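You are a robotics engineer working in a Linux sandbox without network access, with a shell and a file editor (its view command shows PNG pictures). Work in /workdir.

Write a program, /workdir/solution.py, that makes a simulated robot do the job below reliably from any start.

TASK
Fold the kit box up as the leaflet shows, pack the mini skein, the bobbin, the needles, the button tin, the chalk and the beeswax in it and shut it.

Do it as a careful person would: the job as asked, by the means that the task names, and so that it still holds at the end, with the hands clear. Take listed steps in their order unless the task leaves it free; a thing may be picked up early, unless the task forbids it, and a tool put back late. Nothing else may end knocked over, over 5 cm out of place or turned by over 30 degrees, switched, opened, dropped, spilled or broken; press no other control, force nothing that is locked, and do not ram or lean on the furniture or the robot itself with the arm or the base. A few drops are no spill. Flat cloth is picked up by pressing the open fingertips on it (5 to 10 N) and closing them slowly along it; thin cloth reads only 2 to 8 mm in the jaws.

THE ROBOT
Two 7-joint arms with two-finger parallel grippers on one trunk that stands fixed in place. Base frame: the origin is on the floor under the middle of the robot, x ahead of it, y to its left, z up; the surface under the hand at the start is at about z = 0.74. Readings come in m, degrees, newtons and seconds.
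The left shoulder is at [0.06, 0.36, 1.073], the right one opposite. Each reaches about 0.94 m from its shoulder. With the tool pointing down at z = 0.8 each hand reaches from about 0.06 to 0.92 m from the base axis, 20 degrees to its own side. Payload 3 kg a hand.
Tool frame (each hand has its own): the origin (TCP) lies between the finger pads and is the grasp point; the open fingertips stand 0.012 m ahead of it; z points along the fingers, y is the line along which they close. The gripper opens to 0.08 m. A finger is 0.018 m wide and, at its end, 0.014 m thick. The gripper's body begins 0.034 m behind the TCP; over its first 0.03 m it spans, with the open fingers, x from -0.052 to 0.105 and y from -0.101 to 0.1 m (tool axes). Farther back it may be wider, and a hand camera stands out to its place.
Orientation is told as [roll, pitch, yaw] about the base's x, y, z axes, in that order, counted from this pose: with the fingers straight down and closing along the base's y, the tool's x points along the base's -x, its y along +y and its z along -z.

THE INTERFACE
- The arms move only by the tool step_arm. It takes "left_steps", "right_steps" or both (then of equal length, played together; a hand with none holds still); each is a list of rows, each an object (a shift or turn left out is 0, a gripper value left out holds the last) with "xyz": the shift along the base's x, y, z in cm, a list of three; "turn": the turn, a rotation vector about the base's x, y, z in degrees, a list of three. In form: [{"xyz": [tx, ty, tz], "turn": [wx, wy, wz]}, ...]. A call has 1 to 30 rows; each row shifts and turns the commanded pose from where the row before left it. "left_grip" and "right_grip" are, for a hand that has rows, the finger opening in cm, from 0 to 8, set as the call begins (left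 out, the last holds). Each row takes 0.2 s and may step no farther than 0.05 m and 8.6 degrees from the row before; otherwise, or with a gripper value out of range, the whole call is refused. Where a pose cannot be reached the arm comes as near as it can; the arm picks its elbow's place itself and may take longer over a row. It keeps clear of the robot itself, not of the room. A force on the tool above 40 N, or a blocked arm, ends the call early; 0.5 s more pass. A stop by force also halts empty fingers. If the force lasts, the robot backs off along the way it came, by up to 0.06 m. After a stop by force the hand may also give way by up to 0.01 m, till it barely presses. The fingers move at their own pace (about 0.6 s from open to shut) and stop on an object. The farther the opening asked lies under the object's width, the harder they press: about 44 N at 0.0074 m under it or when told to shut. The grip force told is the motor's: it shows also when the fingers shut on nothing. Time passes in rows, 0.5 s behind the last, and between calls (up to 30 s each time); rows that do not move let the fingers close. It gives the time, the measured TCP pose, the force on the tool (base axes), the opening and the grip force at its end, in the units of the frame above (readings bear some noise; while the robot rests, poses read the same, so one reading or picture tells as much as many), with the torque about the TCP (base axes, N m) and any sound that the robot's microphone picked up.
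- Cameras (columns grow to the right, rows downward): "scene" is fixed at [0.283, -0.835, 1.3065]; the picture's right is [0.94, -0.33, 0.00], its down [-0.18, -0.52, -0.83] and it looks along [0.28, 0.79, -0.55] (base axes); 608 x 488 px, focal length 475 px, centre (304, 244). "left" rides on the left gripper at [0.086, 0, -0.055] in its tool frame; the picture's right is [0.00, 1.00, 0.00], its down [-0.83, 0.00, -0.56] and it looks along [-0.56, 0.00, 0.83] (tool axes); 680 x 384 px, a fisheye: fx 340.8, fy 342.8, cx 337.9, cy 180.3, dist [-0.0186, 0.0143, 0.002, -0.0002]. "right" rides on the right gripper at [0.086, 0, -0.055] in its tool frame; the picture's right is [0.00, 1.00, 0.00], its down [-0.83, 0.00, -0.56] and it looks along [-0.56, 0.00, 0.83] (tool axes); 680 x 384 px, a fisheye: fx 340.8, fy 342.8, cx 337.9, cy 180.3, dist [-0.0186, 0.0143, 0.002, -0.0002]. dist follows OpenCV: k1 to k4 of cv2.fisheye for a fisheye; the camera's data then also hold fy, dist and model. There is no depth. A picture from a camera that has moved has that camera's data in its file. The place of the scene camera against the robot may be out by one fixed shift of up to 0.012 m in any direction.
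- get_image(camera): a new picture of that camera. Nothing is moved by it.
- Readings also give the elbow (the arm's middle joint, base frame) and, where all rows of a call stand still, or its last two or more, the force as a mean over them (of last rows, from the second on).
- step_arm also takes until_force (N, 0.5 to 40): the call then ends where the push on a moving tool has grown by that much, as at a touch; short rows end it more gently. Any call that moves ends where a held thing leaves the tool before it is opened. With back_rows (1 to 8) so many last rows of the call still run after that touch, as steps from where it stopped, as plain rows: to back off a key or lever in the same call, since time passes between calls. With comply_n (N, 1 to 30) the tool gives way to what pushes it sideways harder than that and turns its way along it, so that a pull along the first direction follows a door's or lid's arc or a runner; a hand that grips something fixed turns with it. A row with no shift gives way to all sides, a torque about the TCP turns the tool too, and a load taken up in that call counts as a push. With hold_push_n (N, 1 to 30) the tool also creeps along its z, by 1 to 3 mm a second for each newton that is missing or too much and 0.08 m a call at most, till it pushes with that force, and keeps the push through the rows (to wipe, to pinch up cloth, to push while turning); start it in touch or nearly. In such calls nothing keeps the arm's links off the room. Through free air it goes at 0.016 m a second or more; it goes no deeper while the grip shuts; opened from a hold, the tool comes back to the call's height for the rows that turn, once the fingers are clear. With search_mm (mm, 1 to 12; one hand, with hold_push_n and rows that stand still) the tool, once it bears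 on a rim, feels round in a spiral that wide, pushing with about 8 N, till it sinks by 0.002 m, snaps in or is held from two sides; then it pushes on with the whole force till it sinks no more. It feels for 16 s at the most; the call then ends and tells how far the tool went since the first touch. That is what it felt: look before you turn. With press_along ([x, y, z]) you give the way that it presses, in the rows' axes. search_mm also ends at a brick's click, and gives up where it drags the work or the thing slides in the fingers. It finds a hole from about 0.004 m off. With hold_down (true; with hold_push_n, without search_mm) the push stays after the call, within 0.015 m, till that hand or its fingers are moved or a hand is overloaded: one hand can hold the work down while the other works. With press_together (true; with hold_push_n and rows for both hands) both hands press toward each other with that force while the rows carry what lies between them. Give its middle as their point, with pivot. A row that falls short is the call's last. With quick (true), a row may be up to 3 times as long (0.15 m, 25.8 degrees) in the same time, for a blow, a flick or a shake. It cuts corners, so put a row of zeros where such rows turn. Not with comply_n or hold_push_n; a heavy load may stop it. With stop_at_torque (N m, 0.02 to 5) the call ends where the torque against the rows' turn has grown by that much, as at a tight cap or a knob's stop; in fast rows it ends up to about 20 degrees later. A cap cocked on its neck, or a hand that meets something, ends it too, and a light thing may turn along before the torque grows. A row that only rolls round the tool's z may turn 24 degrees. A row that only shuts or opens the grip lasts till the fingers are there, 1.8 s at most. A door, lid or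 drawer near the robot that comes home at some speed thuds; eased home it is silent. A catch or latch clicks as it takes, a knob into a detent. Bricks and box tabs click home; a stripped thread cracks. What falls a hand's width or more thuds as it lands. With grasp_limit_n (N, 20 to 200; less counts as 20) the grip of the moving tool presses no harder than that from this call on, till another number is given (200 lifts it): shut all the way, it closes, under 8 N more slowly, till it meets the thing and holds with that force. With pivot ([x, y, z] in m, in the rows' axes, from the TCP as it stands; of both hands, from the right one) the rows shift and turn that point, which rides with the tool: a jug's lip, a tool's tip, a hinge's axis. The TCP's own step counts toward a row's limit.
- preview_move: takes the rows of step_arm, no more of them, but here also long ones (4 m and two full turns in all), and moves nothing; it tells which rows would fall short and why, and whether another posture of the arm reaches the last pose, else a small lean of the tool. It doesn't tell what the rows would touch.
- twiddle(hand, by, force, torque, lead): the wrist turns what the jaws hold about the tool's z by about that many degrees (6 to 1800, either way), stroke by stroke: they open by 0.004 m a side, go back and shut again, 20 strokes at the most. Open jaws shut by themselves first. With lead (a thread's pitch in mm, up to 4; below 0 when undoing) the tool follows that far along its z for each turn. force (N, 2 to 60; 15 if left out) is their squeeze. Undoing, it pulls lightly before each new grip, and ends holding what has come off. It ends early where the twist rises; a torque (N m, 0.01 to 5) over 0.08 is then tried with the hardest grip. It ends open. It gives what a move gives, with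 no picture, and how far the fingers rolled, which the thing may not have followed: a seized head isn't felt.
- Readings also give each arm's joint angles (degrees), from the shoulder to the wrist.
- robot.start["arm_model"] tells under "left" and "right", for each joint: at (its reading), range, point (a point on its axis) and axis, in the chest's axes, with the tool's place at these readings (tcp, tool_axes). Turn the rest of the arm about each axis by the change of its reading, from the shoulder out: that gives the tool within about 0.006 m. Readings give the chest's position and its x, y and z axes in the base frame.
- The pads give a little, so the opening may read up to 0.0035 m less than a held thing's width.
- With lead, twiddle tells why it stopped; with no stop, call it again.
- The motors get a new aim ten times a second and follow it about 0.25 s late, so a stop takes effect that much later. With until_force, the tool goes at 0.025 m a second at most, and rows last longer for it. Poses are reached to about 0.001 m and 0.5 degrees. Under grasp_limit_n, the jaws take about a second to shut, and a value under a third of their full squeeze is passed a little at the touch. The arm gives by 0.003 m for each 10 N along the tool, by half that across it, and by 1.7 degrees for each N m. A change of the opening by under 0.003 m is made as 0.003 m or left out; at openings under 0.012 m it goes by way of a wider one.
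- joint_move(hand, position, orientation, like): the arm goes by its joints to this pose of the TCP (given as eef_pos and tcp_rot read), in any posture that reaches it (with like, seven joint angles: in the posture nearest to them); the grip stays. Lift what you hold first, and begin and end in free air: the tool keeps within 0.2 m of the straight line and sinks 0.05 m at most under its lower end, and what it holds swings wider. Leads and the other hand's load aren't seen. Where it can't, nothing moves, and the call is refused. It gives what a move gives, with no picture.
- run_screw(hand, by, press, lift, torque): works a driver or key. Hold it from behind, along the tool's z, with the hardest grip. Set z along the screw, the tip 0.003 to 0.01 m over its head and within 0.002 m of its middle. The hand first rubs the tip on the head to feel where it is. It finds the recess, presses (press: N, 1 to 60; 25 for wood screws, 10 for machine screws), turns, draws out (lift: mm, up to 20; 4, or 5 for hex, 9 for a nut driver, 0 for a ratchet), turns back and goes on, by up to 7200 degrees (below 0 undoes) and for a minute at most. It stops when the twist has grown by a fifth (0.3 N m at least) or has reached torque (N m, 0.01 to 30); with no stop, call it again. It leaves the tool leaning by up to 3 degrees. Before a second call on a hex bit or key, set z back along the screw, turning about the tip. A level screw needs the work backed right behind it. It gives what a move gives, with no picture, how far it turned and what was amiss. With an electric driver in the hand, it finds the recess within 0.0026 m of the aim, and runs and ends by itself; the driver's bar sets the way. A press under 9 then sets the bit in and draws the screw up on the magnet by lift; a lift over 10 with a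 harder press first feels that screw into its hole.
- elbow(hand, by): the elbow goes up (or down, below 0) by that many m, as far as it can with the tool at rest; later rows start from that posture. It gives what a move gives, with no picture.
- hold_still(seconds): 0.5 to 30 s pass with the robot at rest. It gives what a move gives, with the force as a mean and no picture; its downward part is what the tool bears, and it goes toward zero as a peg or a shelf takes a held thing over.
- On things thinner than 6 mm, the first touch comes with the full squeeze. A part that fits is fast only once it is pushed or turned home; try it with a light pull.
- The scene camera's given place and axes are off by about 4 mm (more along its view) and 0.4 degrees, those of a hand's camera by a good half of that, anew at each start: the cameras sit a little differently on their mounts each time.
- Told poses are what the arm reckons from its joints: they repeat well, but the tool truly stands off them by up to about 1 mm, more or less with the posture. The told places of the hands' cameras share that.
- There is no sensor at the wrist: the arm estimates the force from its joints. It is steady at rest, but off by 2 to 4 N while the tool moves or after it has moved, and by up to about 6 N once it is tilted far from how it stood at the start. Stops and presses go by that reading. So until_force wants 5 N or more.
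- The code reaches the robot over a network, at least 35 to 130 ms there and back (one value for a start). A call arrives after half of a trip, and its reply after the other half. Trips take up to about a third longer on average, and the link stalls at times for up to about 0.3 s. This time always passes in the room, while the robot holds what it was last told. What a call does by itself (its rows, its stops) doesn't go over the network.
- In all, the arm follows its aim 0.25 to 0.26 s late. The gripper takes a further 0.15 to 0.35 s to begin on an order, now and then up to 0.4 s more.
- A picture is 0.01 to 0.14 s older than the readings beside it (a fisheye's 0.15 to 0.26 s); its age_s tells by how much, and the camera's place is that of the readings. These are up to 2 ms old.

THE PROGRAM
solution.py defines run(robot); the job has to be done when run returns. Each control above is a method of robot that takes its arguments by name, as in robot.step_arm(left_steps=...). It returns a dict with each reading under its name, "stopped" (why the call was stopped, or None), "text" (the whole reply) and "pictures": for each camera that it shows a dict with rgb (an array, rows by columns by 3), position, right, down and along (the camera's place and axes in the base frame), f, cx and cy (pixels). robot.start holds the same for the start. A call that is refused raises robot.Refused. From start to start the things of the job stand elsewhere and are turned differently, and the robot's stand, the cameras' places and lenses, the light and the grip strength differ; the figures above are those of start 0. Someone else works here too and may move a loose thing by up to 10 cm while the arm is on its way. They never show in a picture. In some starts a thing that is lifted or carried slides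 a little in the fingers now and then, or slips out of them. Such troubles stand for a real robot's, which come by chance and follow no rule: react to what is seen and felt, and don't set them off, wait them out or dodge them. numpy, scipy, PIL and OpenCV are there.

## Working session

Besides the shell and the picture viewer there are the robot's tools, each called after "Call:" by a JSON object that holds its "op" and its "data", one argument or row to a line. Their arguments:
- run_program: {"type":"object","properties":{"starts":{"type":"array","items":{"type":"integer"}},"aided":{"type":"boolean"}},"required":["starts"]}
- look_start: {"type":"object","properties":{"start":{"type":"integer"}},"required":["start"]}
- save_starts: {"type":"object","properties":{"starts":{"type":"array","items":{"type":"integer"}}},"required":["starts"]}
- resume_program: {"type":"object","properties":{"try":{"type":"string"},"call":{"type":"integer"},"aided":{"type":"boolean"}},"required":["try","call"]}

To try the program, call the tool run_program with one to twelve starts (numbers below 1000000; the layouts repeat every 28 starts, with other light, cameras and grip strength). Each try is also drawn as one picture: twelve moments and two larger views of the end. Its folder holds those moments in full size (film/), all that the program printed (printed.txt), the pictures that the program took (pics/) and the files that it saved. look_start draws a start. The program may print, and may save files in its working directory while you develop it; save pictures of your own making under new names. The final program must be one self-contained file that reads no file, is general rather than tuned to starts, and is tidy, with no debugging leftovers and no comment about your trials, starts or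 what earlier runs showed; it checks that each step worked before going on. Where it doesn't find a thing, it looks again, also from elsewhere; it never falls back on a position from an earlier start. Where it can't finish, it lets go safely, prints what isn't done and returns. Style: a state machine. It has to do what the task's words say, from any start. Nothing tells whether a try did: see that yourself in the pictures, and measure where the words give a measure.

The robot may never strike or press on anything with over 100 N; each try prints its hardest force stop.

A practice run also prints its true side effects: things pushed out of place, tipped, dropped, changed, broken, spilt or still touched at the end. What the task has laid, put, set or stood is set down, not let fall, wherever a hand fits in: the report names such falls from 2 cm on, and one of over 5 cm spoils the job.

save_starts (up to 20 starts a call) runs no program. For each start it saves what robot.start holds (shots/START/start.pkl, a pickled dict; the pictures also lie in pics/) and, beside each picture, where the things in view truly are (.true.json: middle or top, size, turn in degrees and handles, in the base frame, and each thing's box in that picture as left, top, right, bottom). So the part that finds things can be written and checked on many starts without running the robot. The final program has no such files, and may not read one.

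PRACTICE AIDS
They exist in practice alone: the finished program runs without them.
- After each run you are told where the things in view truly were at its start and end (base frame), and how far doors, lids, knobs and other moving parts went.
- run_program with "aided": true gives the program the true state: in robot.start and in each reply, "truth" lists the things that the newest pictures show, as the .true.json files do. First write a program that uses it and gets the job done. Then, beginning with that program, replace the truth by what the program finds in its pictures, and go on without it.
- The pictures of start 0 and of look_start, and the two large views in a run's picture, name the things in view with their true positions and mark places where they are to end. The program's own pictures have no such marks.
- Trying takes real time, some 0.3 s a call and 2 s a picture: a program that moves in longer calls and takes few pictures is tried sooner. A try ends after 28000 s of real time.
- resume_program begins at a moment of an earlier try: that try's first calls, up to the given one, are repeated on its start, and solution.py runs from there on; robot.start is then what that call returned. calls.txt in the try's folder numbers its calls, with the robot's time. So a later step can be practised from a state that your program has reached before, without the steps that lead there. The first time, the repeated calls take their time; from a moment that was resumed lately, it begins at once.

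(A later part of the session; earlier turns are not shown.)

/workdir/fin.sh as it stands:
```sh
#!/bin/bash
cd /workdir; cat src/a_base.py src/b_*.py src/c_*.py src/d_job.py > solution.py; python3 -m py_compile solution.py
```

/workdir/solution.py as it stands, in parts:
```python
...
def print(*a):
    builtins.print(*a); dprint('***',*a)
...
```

Call:
{"op": "run_program", "data": {
  "starts": [141,160,73,52,26,0],
  "aided": true
}}

```text
start 141: the program ran to its end; ended at 214 s after 140 calls; force stops 0; side effects: none; picture: runs/112_start141/film.png
truly, at the start (base frame, m): kit box middle [0.615, -0.036, 0.741], turned -169.0 degrees; mini skein middle [0.592, 0.271, 0.75], turned -123.0 degrees; kit box inside top [0.615, -0.038, 0.743], turned -169.0 degrees; bobbin middle [0.716, 0.333, 0.75], turned -5.0 degrees; needles middle [0.686, 0.264, 0.748], turned -110.0 degrees; button tin middle [0.484, 0.418, 0.749], turned 121.0 degrees; chalk middle [0.81, 0.222, 0.748], turned -66.0 degrees; beeswax middle [0.721, 0.189, 0.748], turned 31.0 degrees; kit box right side middle [0.489, -0.06, 0.741], turned to 0.0 degrees (shut 90.0, open 0.0); kit box right back ear middle [0.514, -0.19, 0.741], turned to 0.0 degrees (shut 90.0, open 0.0); kit box back wall middle [0.64, -0.167, 0.741], turned to -0.0 degrees (shut 90.0, open 0.0); kit box right front ear middle [0.464, 0.07, 0.741], turned to -0.0 degrees (shut 90.0, open 0.0); kit box front wall middle [0.59, 0.095, 0.741], turned to -0.0 degrees (shut 90.0, open 0.0); kit box inner wall middle [0.578, 0.153, 0.741], turned to 0.0 degrees (shut 90.0, open 0.0); kit box right lid wing middle [0.549, -0.318, 0.741], turned to 0.0 degrees (shut 90.0, open 0.0); kit box left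 side middle [0.741, -0.012, 0.741], turned to 0.0 degrees (shut 90.0, open 0.0)
truly, at the end (base frame, m): kit box middle [0.518, -0.1, 0.741], turned -179.0 degrees; mini skein middle [0.558, -0.159, 0.753], turned -179.0 degrees; kit box inside top [0.519, -0.102, 0.743], turned -179.0 degrees; bobbin middle [0.481, -0.032, 0.753], turned -8.0 degrees; needles middle [0.482, -0.151, 0.751], turned -179.0 degrees; button tin middle [0.481, -0.081, 0.752], turned 38.0 degrees; chalk middle [0.558, -0.09, 0.751], turned 1.0 degrees; beeswax middle [0.556, -0.035, 0.751], turned 60.0 degrees; kit box inner wall middle [0.515, 0.092, 0.742], turned to -0.0 degrees (shut 90.0, open 0.0); kit box wall top middle [0.516, 0.063, 0.742], turned to -0.0 degrees (shut 90.0, open 0.0); kit box lid flap middle [0.525, -0.485, 0.742], turned to 0.1 degrees (shut 90.0, open 0.0); kit box front wall middle [0.516, 0.033, 0.742], turned to 0.0 degrees (shut 90.0, open 0.0); kit box lid middle [0.523, -0.361, 0.741], turned to -0.0 degrees (shut 90.0, open 0.0); kit box right lid wing middle [0.405, -0.367, 0.742], turned to 0.2 degrees (shut 90.0, open 0.0); kit box left lid wing middle [0.641, -0.363, 0.742], turned to 0.1 degrees (shut 90.0, open 0.0); kit box left front ear middle [0.644, 0.035, 0.742], turned to 0.0 degrees (shut 90.0, open 0.0)
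truly, parts that move: kit box right side turns from 90 (shut) to 0 (open) degrees: 0 at the start, 0 to 0.1 on the way, 0.1 at the end; kit box right back ear turns from 90 (shut) to 0 (open) degrees: 0 at the start, 0 to 0 on the way, 0 at the end; kit box back wall turns from 90 (shut) to 0 (open) degrees: -0 at the start, -0 to -0 on the way, 0 at the end; kit box right front ear turns from 90 (shut) to 0 (open) degrees: -0 at the start, -0 to -0 on the way, 0 at the end; kit box front wall turns from 90 (shut) to 0 (open) degrees: -0 at the start, -0 to -0 on the way, 0 at the end; kit box inner wall turns from 90 (shut) to 0 (open) degrees: 0 at the start, 0 to 0 on the way, -0 at the end; kit box right lid wing turns from 90 (shut) to 0 (open) degrees: 0 at the start, 0 to 0.2 on the way, 0.2 at the end; kit box left side turns from 90 (shut) to 0 (open) degrees: 0 at the start, 0 to 0.1 on the way, 0.1 at the end
stopped
END  | -0,1 y0 RS=0 RBE=0 BW=0 RFE=0 FW=0 IW=0 RW=0 LS=0 LID=0 WT=0 LFE=0 FL=0 LW=0 LBE=0

start 160: the program ran to its end; ended at 227 s after 146 calls; force stops 0; side effects: none; picture: runs/112_start160/film.png
truly, at the start (base frame, m): kit box middle [0.415, -0.021, 0.741], turned -172.0 degrees; mini skein middle [0.332, 0.289, 0.75], turned -69.0 degrees; kit box inside top [0.415, -0.023, 0.743], turned -172.0 degrees; bobbin middle [0.385, 0.375, 0.75], turned 47.0 degrees; needles middle [0.476, 0.441, 0.748], turned 114.0 degrees; button tin middle [0.569, 0.345, 0.749], turned 179.0 degrees; chalk middle [0.451, 0.277, 0.748], turned -157.0 degrees; beeswax middle [0.638, 0.348, 0.748], turned -105.0 degrees; kit box leaflet middle [0.742, -0.041, 0.873], turned -80.0 degrees; kit box left side middle [0.542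, -0.003, 0.741], turned to 0.0 degrees (shut 90.0, open 0.0); kit box left front ear middle [0.523, 0.128, 0.741], turned to -0.0 degrees (shut 90.0, open 0.0); kit box left back ear middle [0.56, -0.135, 0.741], turned to 0.0 degrees (shut 90.0, open 0.0); kit box front wall middle [0.396, 0.111, 0.741], turned to -0.0 degrees (shut 90.0, open 0.0); kit box back wall middle [0.433, -0.153, 0.741], turned to -0.0 degrees (shut 90.0, open 0.0); kit box wall top middle [0.392, 0.141, 0.741], turned to -0.0 degrees (shut 90.0, open 0.0); kit box left lid wing middle [0.568, -0.267, 0.741], turned to 0.0 degrees (shut 90.0, open 0.0)
truly, at the end (base frame, m): kit box middle [0.391, -0.103, 0.741], turned -179.0 degrees; mini skein middle [0.432, -0.161, 0.753], turned 0.0 degrees; kit box inside top [0.391, -0.105, 0.743], turned -179.0 degrees; bobbin middle [0.352, -0.035, 0.753], turned 44.0 degrees; needles middle [0.354, -0.154, 0.751], turned -179.0 degrees; button tin middle [0.353, -0.083, 0.752], turned -143.0 degrees; chalk middle [0.429, -0.092, 0.751], turned -179.0 degrees; beeswax middle [0.428, -0.037, 0.752], turned -118.0 degrees; kit box inner wall middle [0.387, 0.09, 0.742], turned to -0.0 degrees (shut 90.0, open 0.0); kit box lid flap middle [0.4, -0.488, 0.742], turned to 0.1 degrees (shut 90.0, open 0.0); kit box wall top middle [0.387, 0.06, 0.742], turned to -0.0 degrees (shut 90.0, open 0.0); kit box front wall middle [0.388, 0.03, 0.742], turned to 0.1 degrees (shut 90.0, open 0.0); kit box lid middle [0.397, -0.364, 0.741], turned to 0.0 degrees (shut 90.0, open 0.0); kit box left front ear middle [0.516, 0.033, 0.742], turned to 0.0 degrees (shut 90.0, open 0.0); kit box left lid wing middle [0.515, -0.365, 0.742], turned to 0.2 degrees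 (shut 90.0, open 0.0); kit box right lid wing middle [0.279, -0.371, 0.742], turned to 0.1 degrees (shut 90.0, open 0.0)
truly, parts that move: kit box left side turns from 90 (shut) to 0 (open) degrees: 0 at the start, 0 to 0 on the way, 0 at the end; kit box left front ear turns from 90 (shut) to 0 (open) degrees: -0 at the start, -0 to -0 on the way, 0 at the end; kit box left back ear turns from 90 (shut) to 0 (open) degrees: 0 at the start, 0 to 0 on the way, 0 at the end; kit box front wall turns from 90 (shut) to 0 (open) degrees: -0 at the start, -0 to 0.1 on the way, 0.1 at the end; kit box back wall turns from 90 (shut) to 0 (open) degrees: -0 at the start, -0 to -0 on the way, -0 at the end; kit box wall top turns from 90 (shut) to 0 (open) degrees: -0 at the start, -0 to -0 on the way, -0 at the end; kit box left lid wing turns from 90 (shut) to 0 (open) degrees: 0 at the start, 0 to 0.2 on the way, 0.2 at the end; kit box inner wall turns from 90 (shut) to 0 (open) degrees: 0 at the start, 0 to 0 on the way, -0 at the end
Setback while trying to pack the things: stopped in row 6 (left hand): the held thing left the tool; the commanded pose is now the measured one
stopped
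END  | -1,-0 y-0 LS=0 LFE=0 LBE=0 FW=0 BW=0 WT=0 LW=0 IW=0 RBE=0 RS=0 RW=0 LID=0 RFE=0 FL=0

start 73: the program ran to its end; ended at 200 s after 130 calls; force stops 0; side effects: none; picture: runs/112_start73/film.png
truly, at the start (base frame, m): kit box middle [0.39, -0.028, 0.741], turned 180.0 degrees; mini skein middle [0.378, 0.307, 0.75], turned -179.0 degrees; kit box inside top [0.39, -0.029, 0.743], turned 180.0 degrees; bobbin middle [0.335, 0.394, 0.75], turned 33.0 degrees; needles middle [0.418, 0.424, 0.748], turned 176.0 degrees; button tin middle [0.512, 0.305, 0.749], turned -69.0 degrees; chalk middle [0.543, 0.21, 0.748], turned -179.0 degrees; beeswax middle [0.298, 0.285, 0.748], turned 73.0 degrees; kit box front wall middle [0.391, 0.106, 0.741], turned to -0.0 degrees (shut 90.0, open 0.0); kit box wall top middle [0.391, 0.136, 0.741], turned to -0.0 degrees (shut 90.0, open 0.0); kit box inner wall middle [0.391, 0.165, 0.741], turned to 0.0 degrees (shut 90.0, open 0.0); kit box left side middle [0.518, -0.028, 0.741], turned to 0.0 degrees (shut 90.0, open 0.0); kit box left front ear middle [0.519, 0.104, 0.741], turned to -0.0 degrees (shut 90.0, open 0.0); kit box right side middle [0.262, -0.027, 0.741], turned to 0.0 degrees (shut 90.0, open 0.0); kit box right front ear middle [0.263, 0.106, 0.741], turned to -0.0 degrees (shut 90.0, open 0.0); kit box back wall middle [0.39, -0.161, 0.741], turned to -0.0 degrees (shut 90.0, open 0.0)
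truly, at the end (base frame, m): kit box middle [0.404, -0.101, 0.741], turned 180.0 degrees; mini skein middle [0.443, -0.161, 0.753], turned 180.0 degrees; kit box inside top [0.404, -0.103, 0.743], turned 180.0 degrees; bobbin middle [0.369, -0.032, 0.753], turned 109.0 degrees; needles middle [0.367, -0.151, 0.751], turned -1.0 degrees; button tin middle [0.368, -0.08, 0.752], turned -74.0 degrees; chalk middle [0.444, -0.09, 0.751], turned 179.0 degrees; beeswax middle [0.444, -0.037, 0.751], turned 0.0 degrees; kit box inner wall middle [0.406, 0.091, 0.742], turned to -0.0 degrees (shut 90.0, open 0.0); kit box wall top middle [0.405, 0.062, 0.742], turned to -0.0 degrees (shut 90.0, open 0.0); kit box lid flap middle [0.402, -0.486, 0.742], turned to 0.1 degrees (shut 90.0, open 0.0); kit box front wall middle [0.405, 0.032, 0.742], turned to 0.1 degrees (shut 90.0, open 0.0); kit box lid middle [0.403, -0.362, 0.742], turned to -0.0 degrees (shut 90.0, open 0.0); kit box left lid wing middle [0.521, -0.367, 0.742], turned to 0.1 degrees (shut 90.0, open 0.0); kit box left front ear middle [0.533, 0.031, 0.742], turned to 0.1 degrees (shut 90.0, open 0.0); kit box right lid wing middle [0.285, -0.365, 0.742], turned to 0.1 degrees (shut 90.0, open 0.0)
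truly, parts that move: kit box front wall turns from 90 (shut) to 0 (open) degrees: -0 at the start, -0 to 0.1 on the way, 0.1 at the end; kit box wall top turns from 90 (shut) to 0 (open) degrees: -0 at the start, -0 to -0 on the way, -0 at the end; kit box inner wall turns from 90 (shut) to 0 (open) degrees: 0 at the start, 0 to 0 on the way, -0 at the end; kit box left side turns from 90 (shut) to 0 (open) degrees: 0 at the start, 0 to 0.1 on the way, 0.1 at the end; kit box left front ear turns from 90 (shut) to 0 (open) degrees: -0 at the start, -0 to 0.1 on the way, 0.1 at the end; kit box right side turns from 90 (shut) to 0 (open) degrees: 0 at the start, 0 to 0.1 on the way, 0.1 at the end; kit box right front ear turns from 90 (shut) to 0 (open) degrees: -0 at the start, -0 to 0.1 on the way, 0.1 at the end; kit box back wall turns from 90 (shut) to 0 (open) degrees: -0 at the start, -0 to -0 on the way, 0 at the end
stopped
END  | -1,0 y0 FW=0 WT=0 IW=0 LS=0 LFE=0 RS=0 RFE=0 BW=0 RBE=0 RW=0 LID=0 LBE=0 FL=0 LW=0

start 52: the program ran to its end; ended at 269 s after 164 calls; force stops 0; side effects: none; picture: runs/112_start52/film.png
truly, at the start (base frame, m): kit box middle [0.449, 0.038, 0.741], turned -177.0 degrees; mini skein middle [0.5, 0.329, 0.75], turned -112.0 degrees; kit box inside top [0.449, 0.036, 0.743], turned -177.0 degrees; bobbin middle [0.285, 0.255, 0.75], turned -25.0 degrees; needles middle [0.49, 0.413, 0.748], turned -105.0 degrees; button tin middle [0.362, 0.355, 0.749], turned -148.0 degrees; chalk middle [0.639, 0.311, 0.748], turned 98.0 degrees; beeswax middle [0.472, 0.505, 0.748], turned -56.0 degrees; kit box left side middle [0.577, 0.044, 0.741], turned to 0.0 degrees (shut 90.0, open 0.0); kit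 box back wall middle [0.456, -0.095, 0.741], turned to -0.0 degrees (shut 90.0, open 0.0); kit box left back ear middle [0.583, -0.088, 0.741], turned to 0.0 degrees (shut 90.0, open 0.0); kit box right side middle [0.321, 0.032, 0.741], turned to 0.0 degrees (shut 90.0, open 0.0); kit box front wall middle [0.443, 0.171, 0.741], turned to -0.0 degrees (shut 90.0, open 0.0); kit box leaflet middle [0.773, 0.032, 0.873], turned -89.0 degrees; kit box left front ear middle [0.571, 0.176, 0.741], turned to -0.0 degrees (shut 90.0, open 0.0); kit box right back ear middle [0.328, -0.101, 0.741], turned to 0.0 degrees (shut 90.0, open 0.0)
truly, at the end (base frame, m): kit box middle [0.45, -0.101, 0.741], turned 180.0 degrees; mini skein middle [0.488, -0.161, 0.753], turned 179.0 degrees; kit box inside top [0.45, -0.103, 0.743], turned 180.0 degrees; bobbin middle [0.413, -0.033, 0.753], turned -88.0 degrees; needles middle [0.413, -0.152, 0.751], turned -180.0 degrees; button tin middle [0.413, -0.081, 0.752], turned -66.0 degrees; chalk middle [0.488, -0.091, 0.751], turned 180.0 degrees; beeswax middle [0.489, -0.036, 0.751], turned 120.0 degrees; kit box inner wall middle [0.45, 0.091, 0.742], turned to -0.0 degrees (shut 90.0, open 0.0); kit box wall top middle [0.45, 0.062, 0.742], turned to -0.0 degrees (shut 90.0, open 0.0); kit box lid flap middle [0.45, -0.486, 0.742], turned to 0.1 degrees (shut 90.0, open 0.0); kit box front wall middle [0.45, 0.032, 0.742], turned to 0.0 degrees (shut 90.0, open 0.0); kit box lid middle [0.45, -0.363, 0.741], turned to -0.0 degrees (shut 90.0, open 0.0); kit box right lid wing middle [0.332, -0.366, 0.742], turned to 0.1 degrees (shut 90.0, open 0.0); kit box left lid wing middle [0.568, -0.366, 0.742], turned to 0.1 degrees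 (shut 90.0, open 0.0); kit box left front ear middle [0.578, 0.031, 0.742], turned to 0.0 degrees (shut 90.0, open 0.0)
truly, parts that move: kit box left side turns from 90 (shut) to 0 (open) degrees: 0 at the start, 0 to 0.1 on the way, 0.1 at the end; kit box back wall turns from 90 (shut) to 0 (open) degrees: -0 at the start, -0 to -0 on the way, 0 at the end; kit box left back ear turns from 90 (shut) to 0 (open) degrees: 0 at the start, 0 to 0 on the way, 0 at the end; kit box right side turns from 90 (shut) to 0 (open) degrees: 0 at the start, 0 to 0.1 on the way, 0.1 at the end; kit box front wall turns from 90 (shut) to 0 (open) degrees: -0 at the start, -0 to -0 on the way, 0 at the end; kit box left front ear turns from 90 (shut) to 0 (open) degrees: -0 at the start, -0 to -0 on the way, 0 at the end; kit box right back ear turns from 90 (shut) to 0 (open) degrees: 0 at the start, 0 to 0 on the way, 0 at the end; kit box inner wall turns from 90 (shut) to 0 (open) degrees: 0 at the start, 0 to 0 on the way, -0 at the end
Setback while trying to pack the things: the thing is not squarely in the jaws
stopped
END  | 1,-0 y0 LS=0 BW=0 LBE=0 RS=0 FW=0 LFE=0 RBE=0 IW=0 RFE=0 RW=0 WT=0 LID=0 FL=0 LW=0

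start 26: the program ran to its end; ended at 219 s after 146 calls; force stops 0; side effects: none; picture: runs/112_start26/film.png
truly, at the start (base frame, m): kit box middle [0.454, -0.079, 0.741], turned -168.0 degrees; mini skein middle [0.541, 0.215, 0.75], turned -102.0 degrees; kit box inside top [0.455, -0.08, 0.743], turned -168.0 degrees; bobbin middle [0.437, 0.364, 0.75], turned 9.0 degrees; needles middle [0.336, 0.238, 0.748], turned 169.0 degrees; button tin middle [0.334, 0.327, 0.749], turned 171.0 degrees; chalk middle [0.527, 0.308, 0.748], turned 89.0 degrees; beeswax middle [0.67, 0.344, 0.748], turned 146.0 degrees; kit box left side middle [0.579, -0.051, 0.741], turned to 0.0 degrees (shut 90.0, open 0.0); kit box left front ear middle [0.551, 0.078, 0.741], turned to -0.0 degrees (shut 90.0, open 0.0); kit box leaflet middle [0.767, 0.072, 0.873], turned -85.0 degrees; kit box front wall middle [0.426, 0.052, 0.741], turned to -0.0 degrees (shut 90.0, open 0.0); kit box left back ear middle [0.608, -0.18, 0.741], turned to 0.0 degrees (shut 90.0, open 0.0); kit box wall top middle [0.419, 0.081, 0.741], turned to -0.0 degrees (shut 90.0, open 0.0); kit box back wall middle [0.483, -0.209, 0.741], turned to -0.0 degrees (shut 90.0, open 0.0); kit box inner wall middle [0.413, 0.109, 0.741], turned to 0.0 degrees (shut 90.0, open 0.0)
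truly, at the end (base frame, m): kit box middle [0.44, -0.101, 0.741], turned -177.0 degrees; mini skein middle [0.482, -0.158, 0.753], turned -178.0 degrees; kit box inside top [0.44, -0.103, 0.743], turned -177.0 degrees; bobbin middle [0.4, -0.033, 0.753], turned 9.0 degrees; needles middle [0.406, -0.153, 0.751], turned -177.0 degrees; button tin middle [0.403, -0.082, 0.752], turned 172.0 degrees; chalk middle [0.48, -0.088, 0.751], turned 3.0 degrees; beeswax middle [0.477, -0.033, 0.751], turned 123.0 degrees; kit box inner wall middle [0.431, 0.091, 0.742], turned to -0.0 degrees (shut 90.0, open 0.0); kit box wall top middle [0.432, 0.062, 0.742], turned to -0.0 degrees (shut 90.0, open 0.0); kit box lid flap middle [0.459, -0.485, 0.742], turned to 0.1 degrees (shut 90.0, open 0.0); kit box front wall middle [0.434, 0.032, 0.742], turned to 0.0 degrees (shut 90.0, open 0.0); kit box lid middle [0.453, -0.362, 0.742], turned to -0.0 degrees (shut 90.0, open 0.0); kit box left lid wing middle [0.571, -0.36, 0.742], turned to 0.1 degrees (shut 90.0, open 0.0); kit box right lid wing middle [0.335, -0.371, 0.742], turned to 0.1 degrees (shut 90.0, open 0.0); kit box left front ear middle [0.562, 0.038, 0.742], turned to 0.0 degrees (shut 90.0, open 0.0)
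truly, parts that move: kit box left side turns from 90 (shut) to 0 (open) degrees: 0 at the start, 0 to 0 on the way, 0 at the end; kit box left front ear turns from 90 (shut) to 0 (open) degrees: -0 at the start, -0 to -0 on the way, 0 at the end; kit box front wall turns from 90 (shut) to 0 (open) degrees: -0 at the start, -0 to -0 on the way, 0 at the end; kit box left back ear turns from 90 (shut) to 0 (open) degrees: 0 at the start, 0 to 0 on the way, 0 at the end; kit box wall top turns from 90 (shut) to 0 (open) degrees: -0 at the start, -0 to -0 on the way, -0 at the end; kit box back wall turns from 90 (shut) to 0 (open) degrees: -0 at the start, -0 to -0 on the way, 0 at the end; kit box inner wall turns from 90 (shut) to 0 (open) degrees: 0 at the start, 0 to 0 on the way, -0 at the end; kit box right side turns from 90 (shut) to 0 (open) degrees: 0 at the start, 0 to 0 on the way, 0 at the end
Setback while trying to pack the things: the thing is not squarely in the jaws
stopped
END  | -1,1 y0 LS=0 LFE=0 FW=0 LBE=0 WT=0 BW=0 IW=0 RS=0 RBE=0 RFE=0 RW=0 FL=0 LID=0 LW=0

start 0: the program ran to its end; ended at 234 s after 150 calls; force stops 0; side effects: none; picture: runs/112_start0/film.png
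truly, at the start (base frame, m): kit box middle [0.595, -0.046, 0.741], turned 154.0 degrees; mini skein middle [0.506, 0.352, 0.75], turned 78.0 degrees; kit box inside top [0.594, -0.048, 0.743], turned 154.0 degrees; bobbin middle [0.755, 0.309, 0.75], turned -61.0 degrees; needles middle [0.655, 0.513, 0.748], turned 79.0 degrees; button tin middle [0.521, 0.446, 0.749], turned 160.0 degrees; chalk middle [0.652, 0.375, 0.748], turned 75.0 degrees; beeswax middle [0.743, 0.211, 0.748], turned 160.0 degrees; kit box left side middle [0.71, -0.102, 0.741], turned to 0.0 degrees (shut 90.0, open 0.0); kit box front wall middle [0.653, 0.074, 0.741], turned to -0.0 degrees (shut 90.0, open 0.0); kit box left front ear middle [0.768, 0.018, 0.741], turned to -0.0 degrees (shut 90.0, open 0.0); kit box wall top middle [0.666, 0.101, 0.741], turned to -0.0 degrees (shut 90.0, open 0.0); kit box inner wall middle [0.678, 0.127, 0.741], turned to -0.0 degrees (shut 90.0, open 0.0); kit box right side middle [0.479, 0.009, 0.741], turned to 0.0 degrees (shut 90.0, open 0.0); kit box back wall middle [0.537, -0.166, 0.741], turned to -0.0 degrees (shut 90.0, open 0.0); kit box left back ear middle [0.653, -0.221, 0.741], turned to 0.0 degrees (shut 90.0, open 0.0)
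truly, at the end (base frame, m): kit box middle [0.578, -0.1, 0.741], turned 178.0 degrees; mini skein middle [0.615, -0.161, 0.753], turned -3.0 degrees; kit box inside top [0.578, -0.102, 0.743], turned 178.0 degrees; bobbin middle [0.543, -0.03, 0.753], turned -58.0 degrees; needles middle [0.539, -0.148, 0.751], turned -2.0 degrees; button tin middle [0.541, -0.078, 0.752], turned 164.0 degrees; chalk middle [0.616, -0.092, 0.751], turned -2.0 degrees; beeswax middle [0.619, -0.037, 0.751], turned 177.0 degrees; kit box inner wall middle [0.586, 0.092, 0.742], turned to -0.0 degrees (shut 90.0, open 0.0); kit box wall top middle [0.585, 0.063, 0.742], turned to -0.0 degrees (shut 90.0, open 0.0); kit box lid flap middle [0.563, -0.484, 0.742], turned to 0.1 degrees (shut 90.0, open 0.0); kit box front wall middle [0.584, 0.033, 0.742], turned to 0.0 degrees (shut 90.0, open 0.0); kit box lid middle [0.568, -0.361, 0.742], turned to -0.1 degrees (shut 90.0, open 0.0); kit box left lid wing middle [0.686, -0.37, 0.742], turned to 0.1 degrees (shut 90.0, open 0.0); kit box right lid wing middle [0.449, -0.36, 0.742], turned to 0.1 degrees (shut 90.0, open 0.0); kit box left front ear middle [0.712, 0.027, 0.742], turned to 0.0 degrees (shut 90.0, open 0.0)
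truly, parts that move: kit box left side turns from 90 (shut) to 0 (open) degrees: 0 at the start, 0 to 0.1 on the way, 0.1 at the end; kit box front wall turns from 90 (shut) to 0 (open) degrees: -0 at the start, -0 to -0 on the way, 0 at the end; kit box left front ear turns from 90 (shut) to 0 (open) degrees: -0 at the start, -0 to -0 on the way, 0 at the end; kit box wall top turns from 90 (shut) to 0 (open) degrees: -0 at the start, -0 to -0 on the way, -0 at the end; kit box inner wall turns from 90 (shut) to 0 (open) degrees: -0 at the start, -0 to -0 on the way, -0 at the end; kit box right side turns from 90 (shut) to 0 (open) degrees: 0 at the start, 0 to 0.1 on the way, 0.1 at the end; kit box back wall turns from 90 (shut) to 0 (open) degrees: -0 at the start, -0 to 0.1 on the way, 0.1 at the end; kit box left back ear turns from 90 (shut) to 0 (open) degrees: 0 at the start, 0 to 0.1 on the way, 0.1 at the end
stopped
END  | -0,1 y0 LS=0 FW=0 LFE=0 WT=0 IW=0 RS=0 BW=0 LBE=0 RW=0 RBE=0 LID=0 FL=0 RFE=0 LW=0
```

```bash
cd /workdir; for s in 160 52 26 0 141; do echo "## $s"; grep -n -B4 -A3 "\*\*\* Setback" runs/112_start$s/log.txt | cut -c1-190; grep -c nudge runs/112_start$s/log.txt; done; grep -h nudge runs/112_start52/log.txt runs/112_start0/log.txt | cut -c1-150
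```

```text
## 160
31-46s #32 pick L -50,393,30 F0,-0,-1 w52.5g0 s-0 | -1,-0 y-0 
32-48s #33 pick L -50,393,6 F1,1,0 w52.5g0 s0 | -1,-0 y-0 
33-50s #34 pick L -50,393,6 F1,1,0 w33.3g16 s0 | -1,-0 y-0 
34-53s #35 carry L -2,285,35 F-1,1,-1 w3.5g0 s1 STOP stopped in row 6 (left hand): the held thing left the tool; the commanded pose i | -1,-0 y-0 
35:*** Setback while trying to pack the things: stopped in row 6 (left hand): the held thing left the tool; the commanded pose is now the measured one
36-54s #36 back_off R 21,-340,251 F-1,0,-2 s-0 | -1,-0 y-0 
37-56s #37 back_off L -2,285,35 F0,0,-0 w40.0g0 s1 | -1,-0 y-0 
38-58s #38 back_off L -2,286,140 F0,0,-1 w40.0g0 s-1 | -1,-0 y-0 
0
## 52
88-136s #86 pick L -87,458,30 F1,1,1 w64.0g0 s-0 | 1,1 y0 
89-137s #87 pick L -87,457,7 F1,-0,1 w64.0g0 s0 | 1,1 y0 
90-141s #88 pick L -87,457,7 F1,-0,1 s0 | 1,1 y0 
91-143s #89 let_go L -88,458,100 F2,1,-0 w11.9g0 s0 | 1,1 y0 
92:*** Setback while trying to pack the things: the thing is not squarely in the jaws
93-145s #90 back_off R -1,-339,250 F2,-0,1 s-1 | 1,1 y0 
94-147s #91 back_off L -87,457,100 F2,1,1 w39.9g0 s0 | 1,1 y0 
95-148s #92 back_off L -88,458,149 F0,1,1 w39.9g0 s1 | 1,1 y0 
4
## 26
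80-116s #78 pick L -85,434,30 F1,2,1 w64.0g0 s-0 | -1,1 y0 
81-118s #79 pick L -86,434,6 F1,-0,-2 w64.0g0 s-0 | -1,1 y0 
82-122s #80 pick L -86,434,6 F1,-0,-2 s-0 | -1,1 y0 
83-124s #81 let_go L -86,434,100 F1,3,-1 w12.0g0 s0 | -1,1 y0 
84:*** Setback while trying to pack the things: the thing is not squarely in the jaws
85-125s #82 back_off R -1,-339,250 F0,1,-0 s0 | -1,1 y0 
86-127s #83 back_off L -86,434,100 F0,3,-1 w39.9g0 s0 | -1,1 y0 
87-128s #84 back_off L -86,434,150 F1,3,-2 w39.9g0 s0 | -1,1 y0 
0
## 0
4
## 141
0
192s #119 nudge_thin L 190,413,29 F2,0,1 s0 | 1,1 y0 
195s #120 nudge_thin L 190,413,16 F1,2,-0 s0 STOP stopped in row 9 (left hand): the force on the tool changed by as much as was as | 1,1 y0 
199s #121 nudge_thin L 155,432,17 F3,-0,4 s0 | 1,1 y0 
201s #122 nudge_thin L 154,432,100 F1,1,1 s0 | 1,1 y0 
115s #74 nudge_thin L 52,618,27 F-1,0,1 s-2 EL0.42 | -0,2 y0 
118s #75 nudge_thin L 52,618,16 F0,-0,1 s-2 EL0.42 STOP stopped in row 9 (left hand): the force on the tool changed by as much as was as | -0,2 y0 
122s #76 nudge_thin L 54,578,16 F1,2,5 s-2 EL0.40 | -0,2 y0 
123s #77 nudge_thin L 53,576,99 F1,-0,-1 s-2 EL0.39 | -0,2 y0 
```

```bash
cd /workdir; ./fin.sh; awk 'length>120' solution.py; python3 -m pyflakes solution.py 2>&1 | head; python3 - <<'E'
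import re,ast
s=open('/workdir/solution.py').read(); t=ast.parse(s)
names=set()
for n in ast.walk(t):
    if isinstance(n,(ast.FunctionDef,ast.ClassDef)): names.add(n.name)
for n in t.body:
    if isinstance(n,ast.Assign):
        for x in ast.walk(n.targets[0]):
            if isinstance(x,ast.Name): names.add(x.id)
for n in sorted(names):
    if len(re.findall(r'\b'+n+r'\b',s))<2: print('unused',n)
E
wc -l solution.py
```

```text
python3.13: No module named pyflakes
1745 solution.py
```

```bash
cd /workdir; cp -r src src_113
```

```text
(no output)
```

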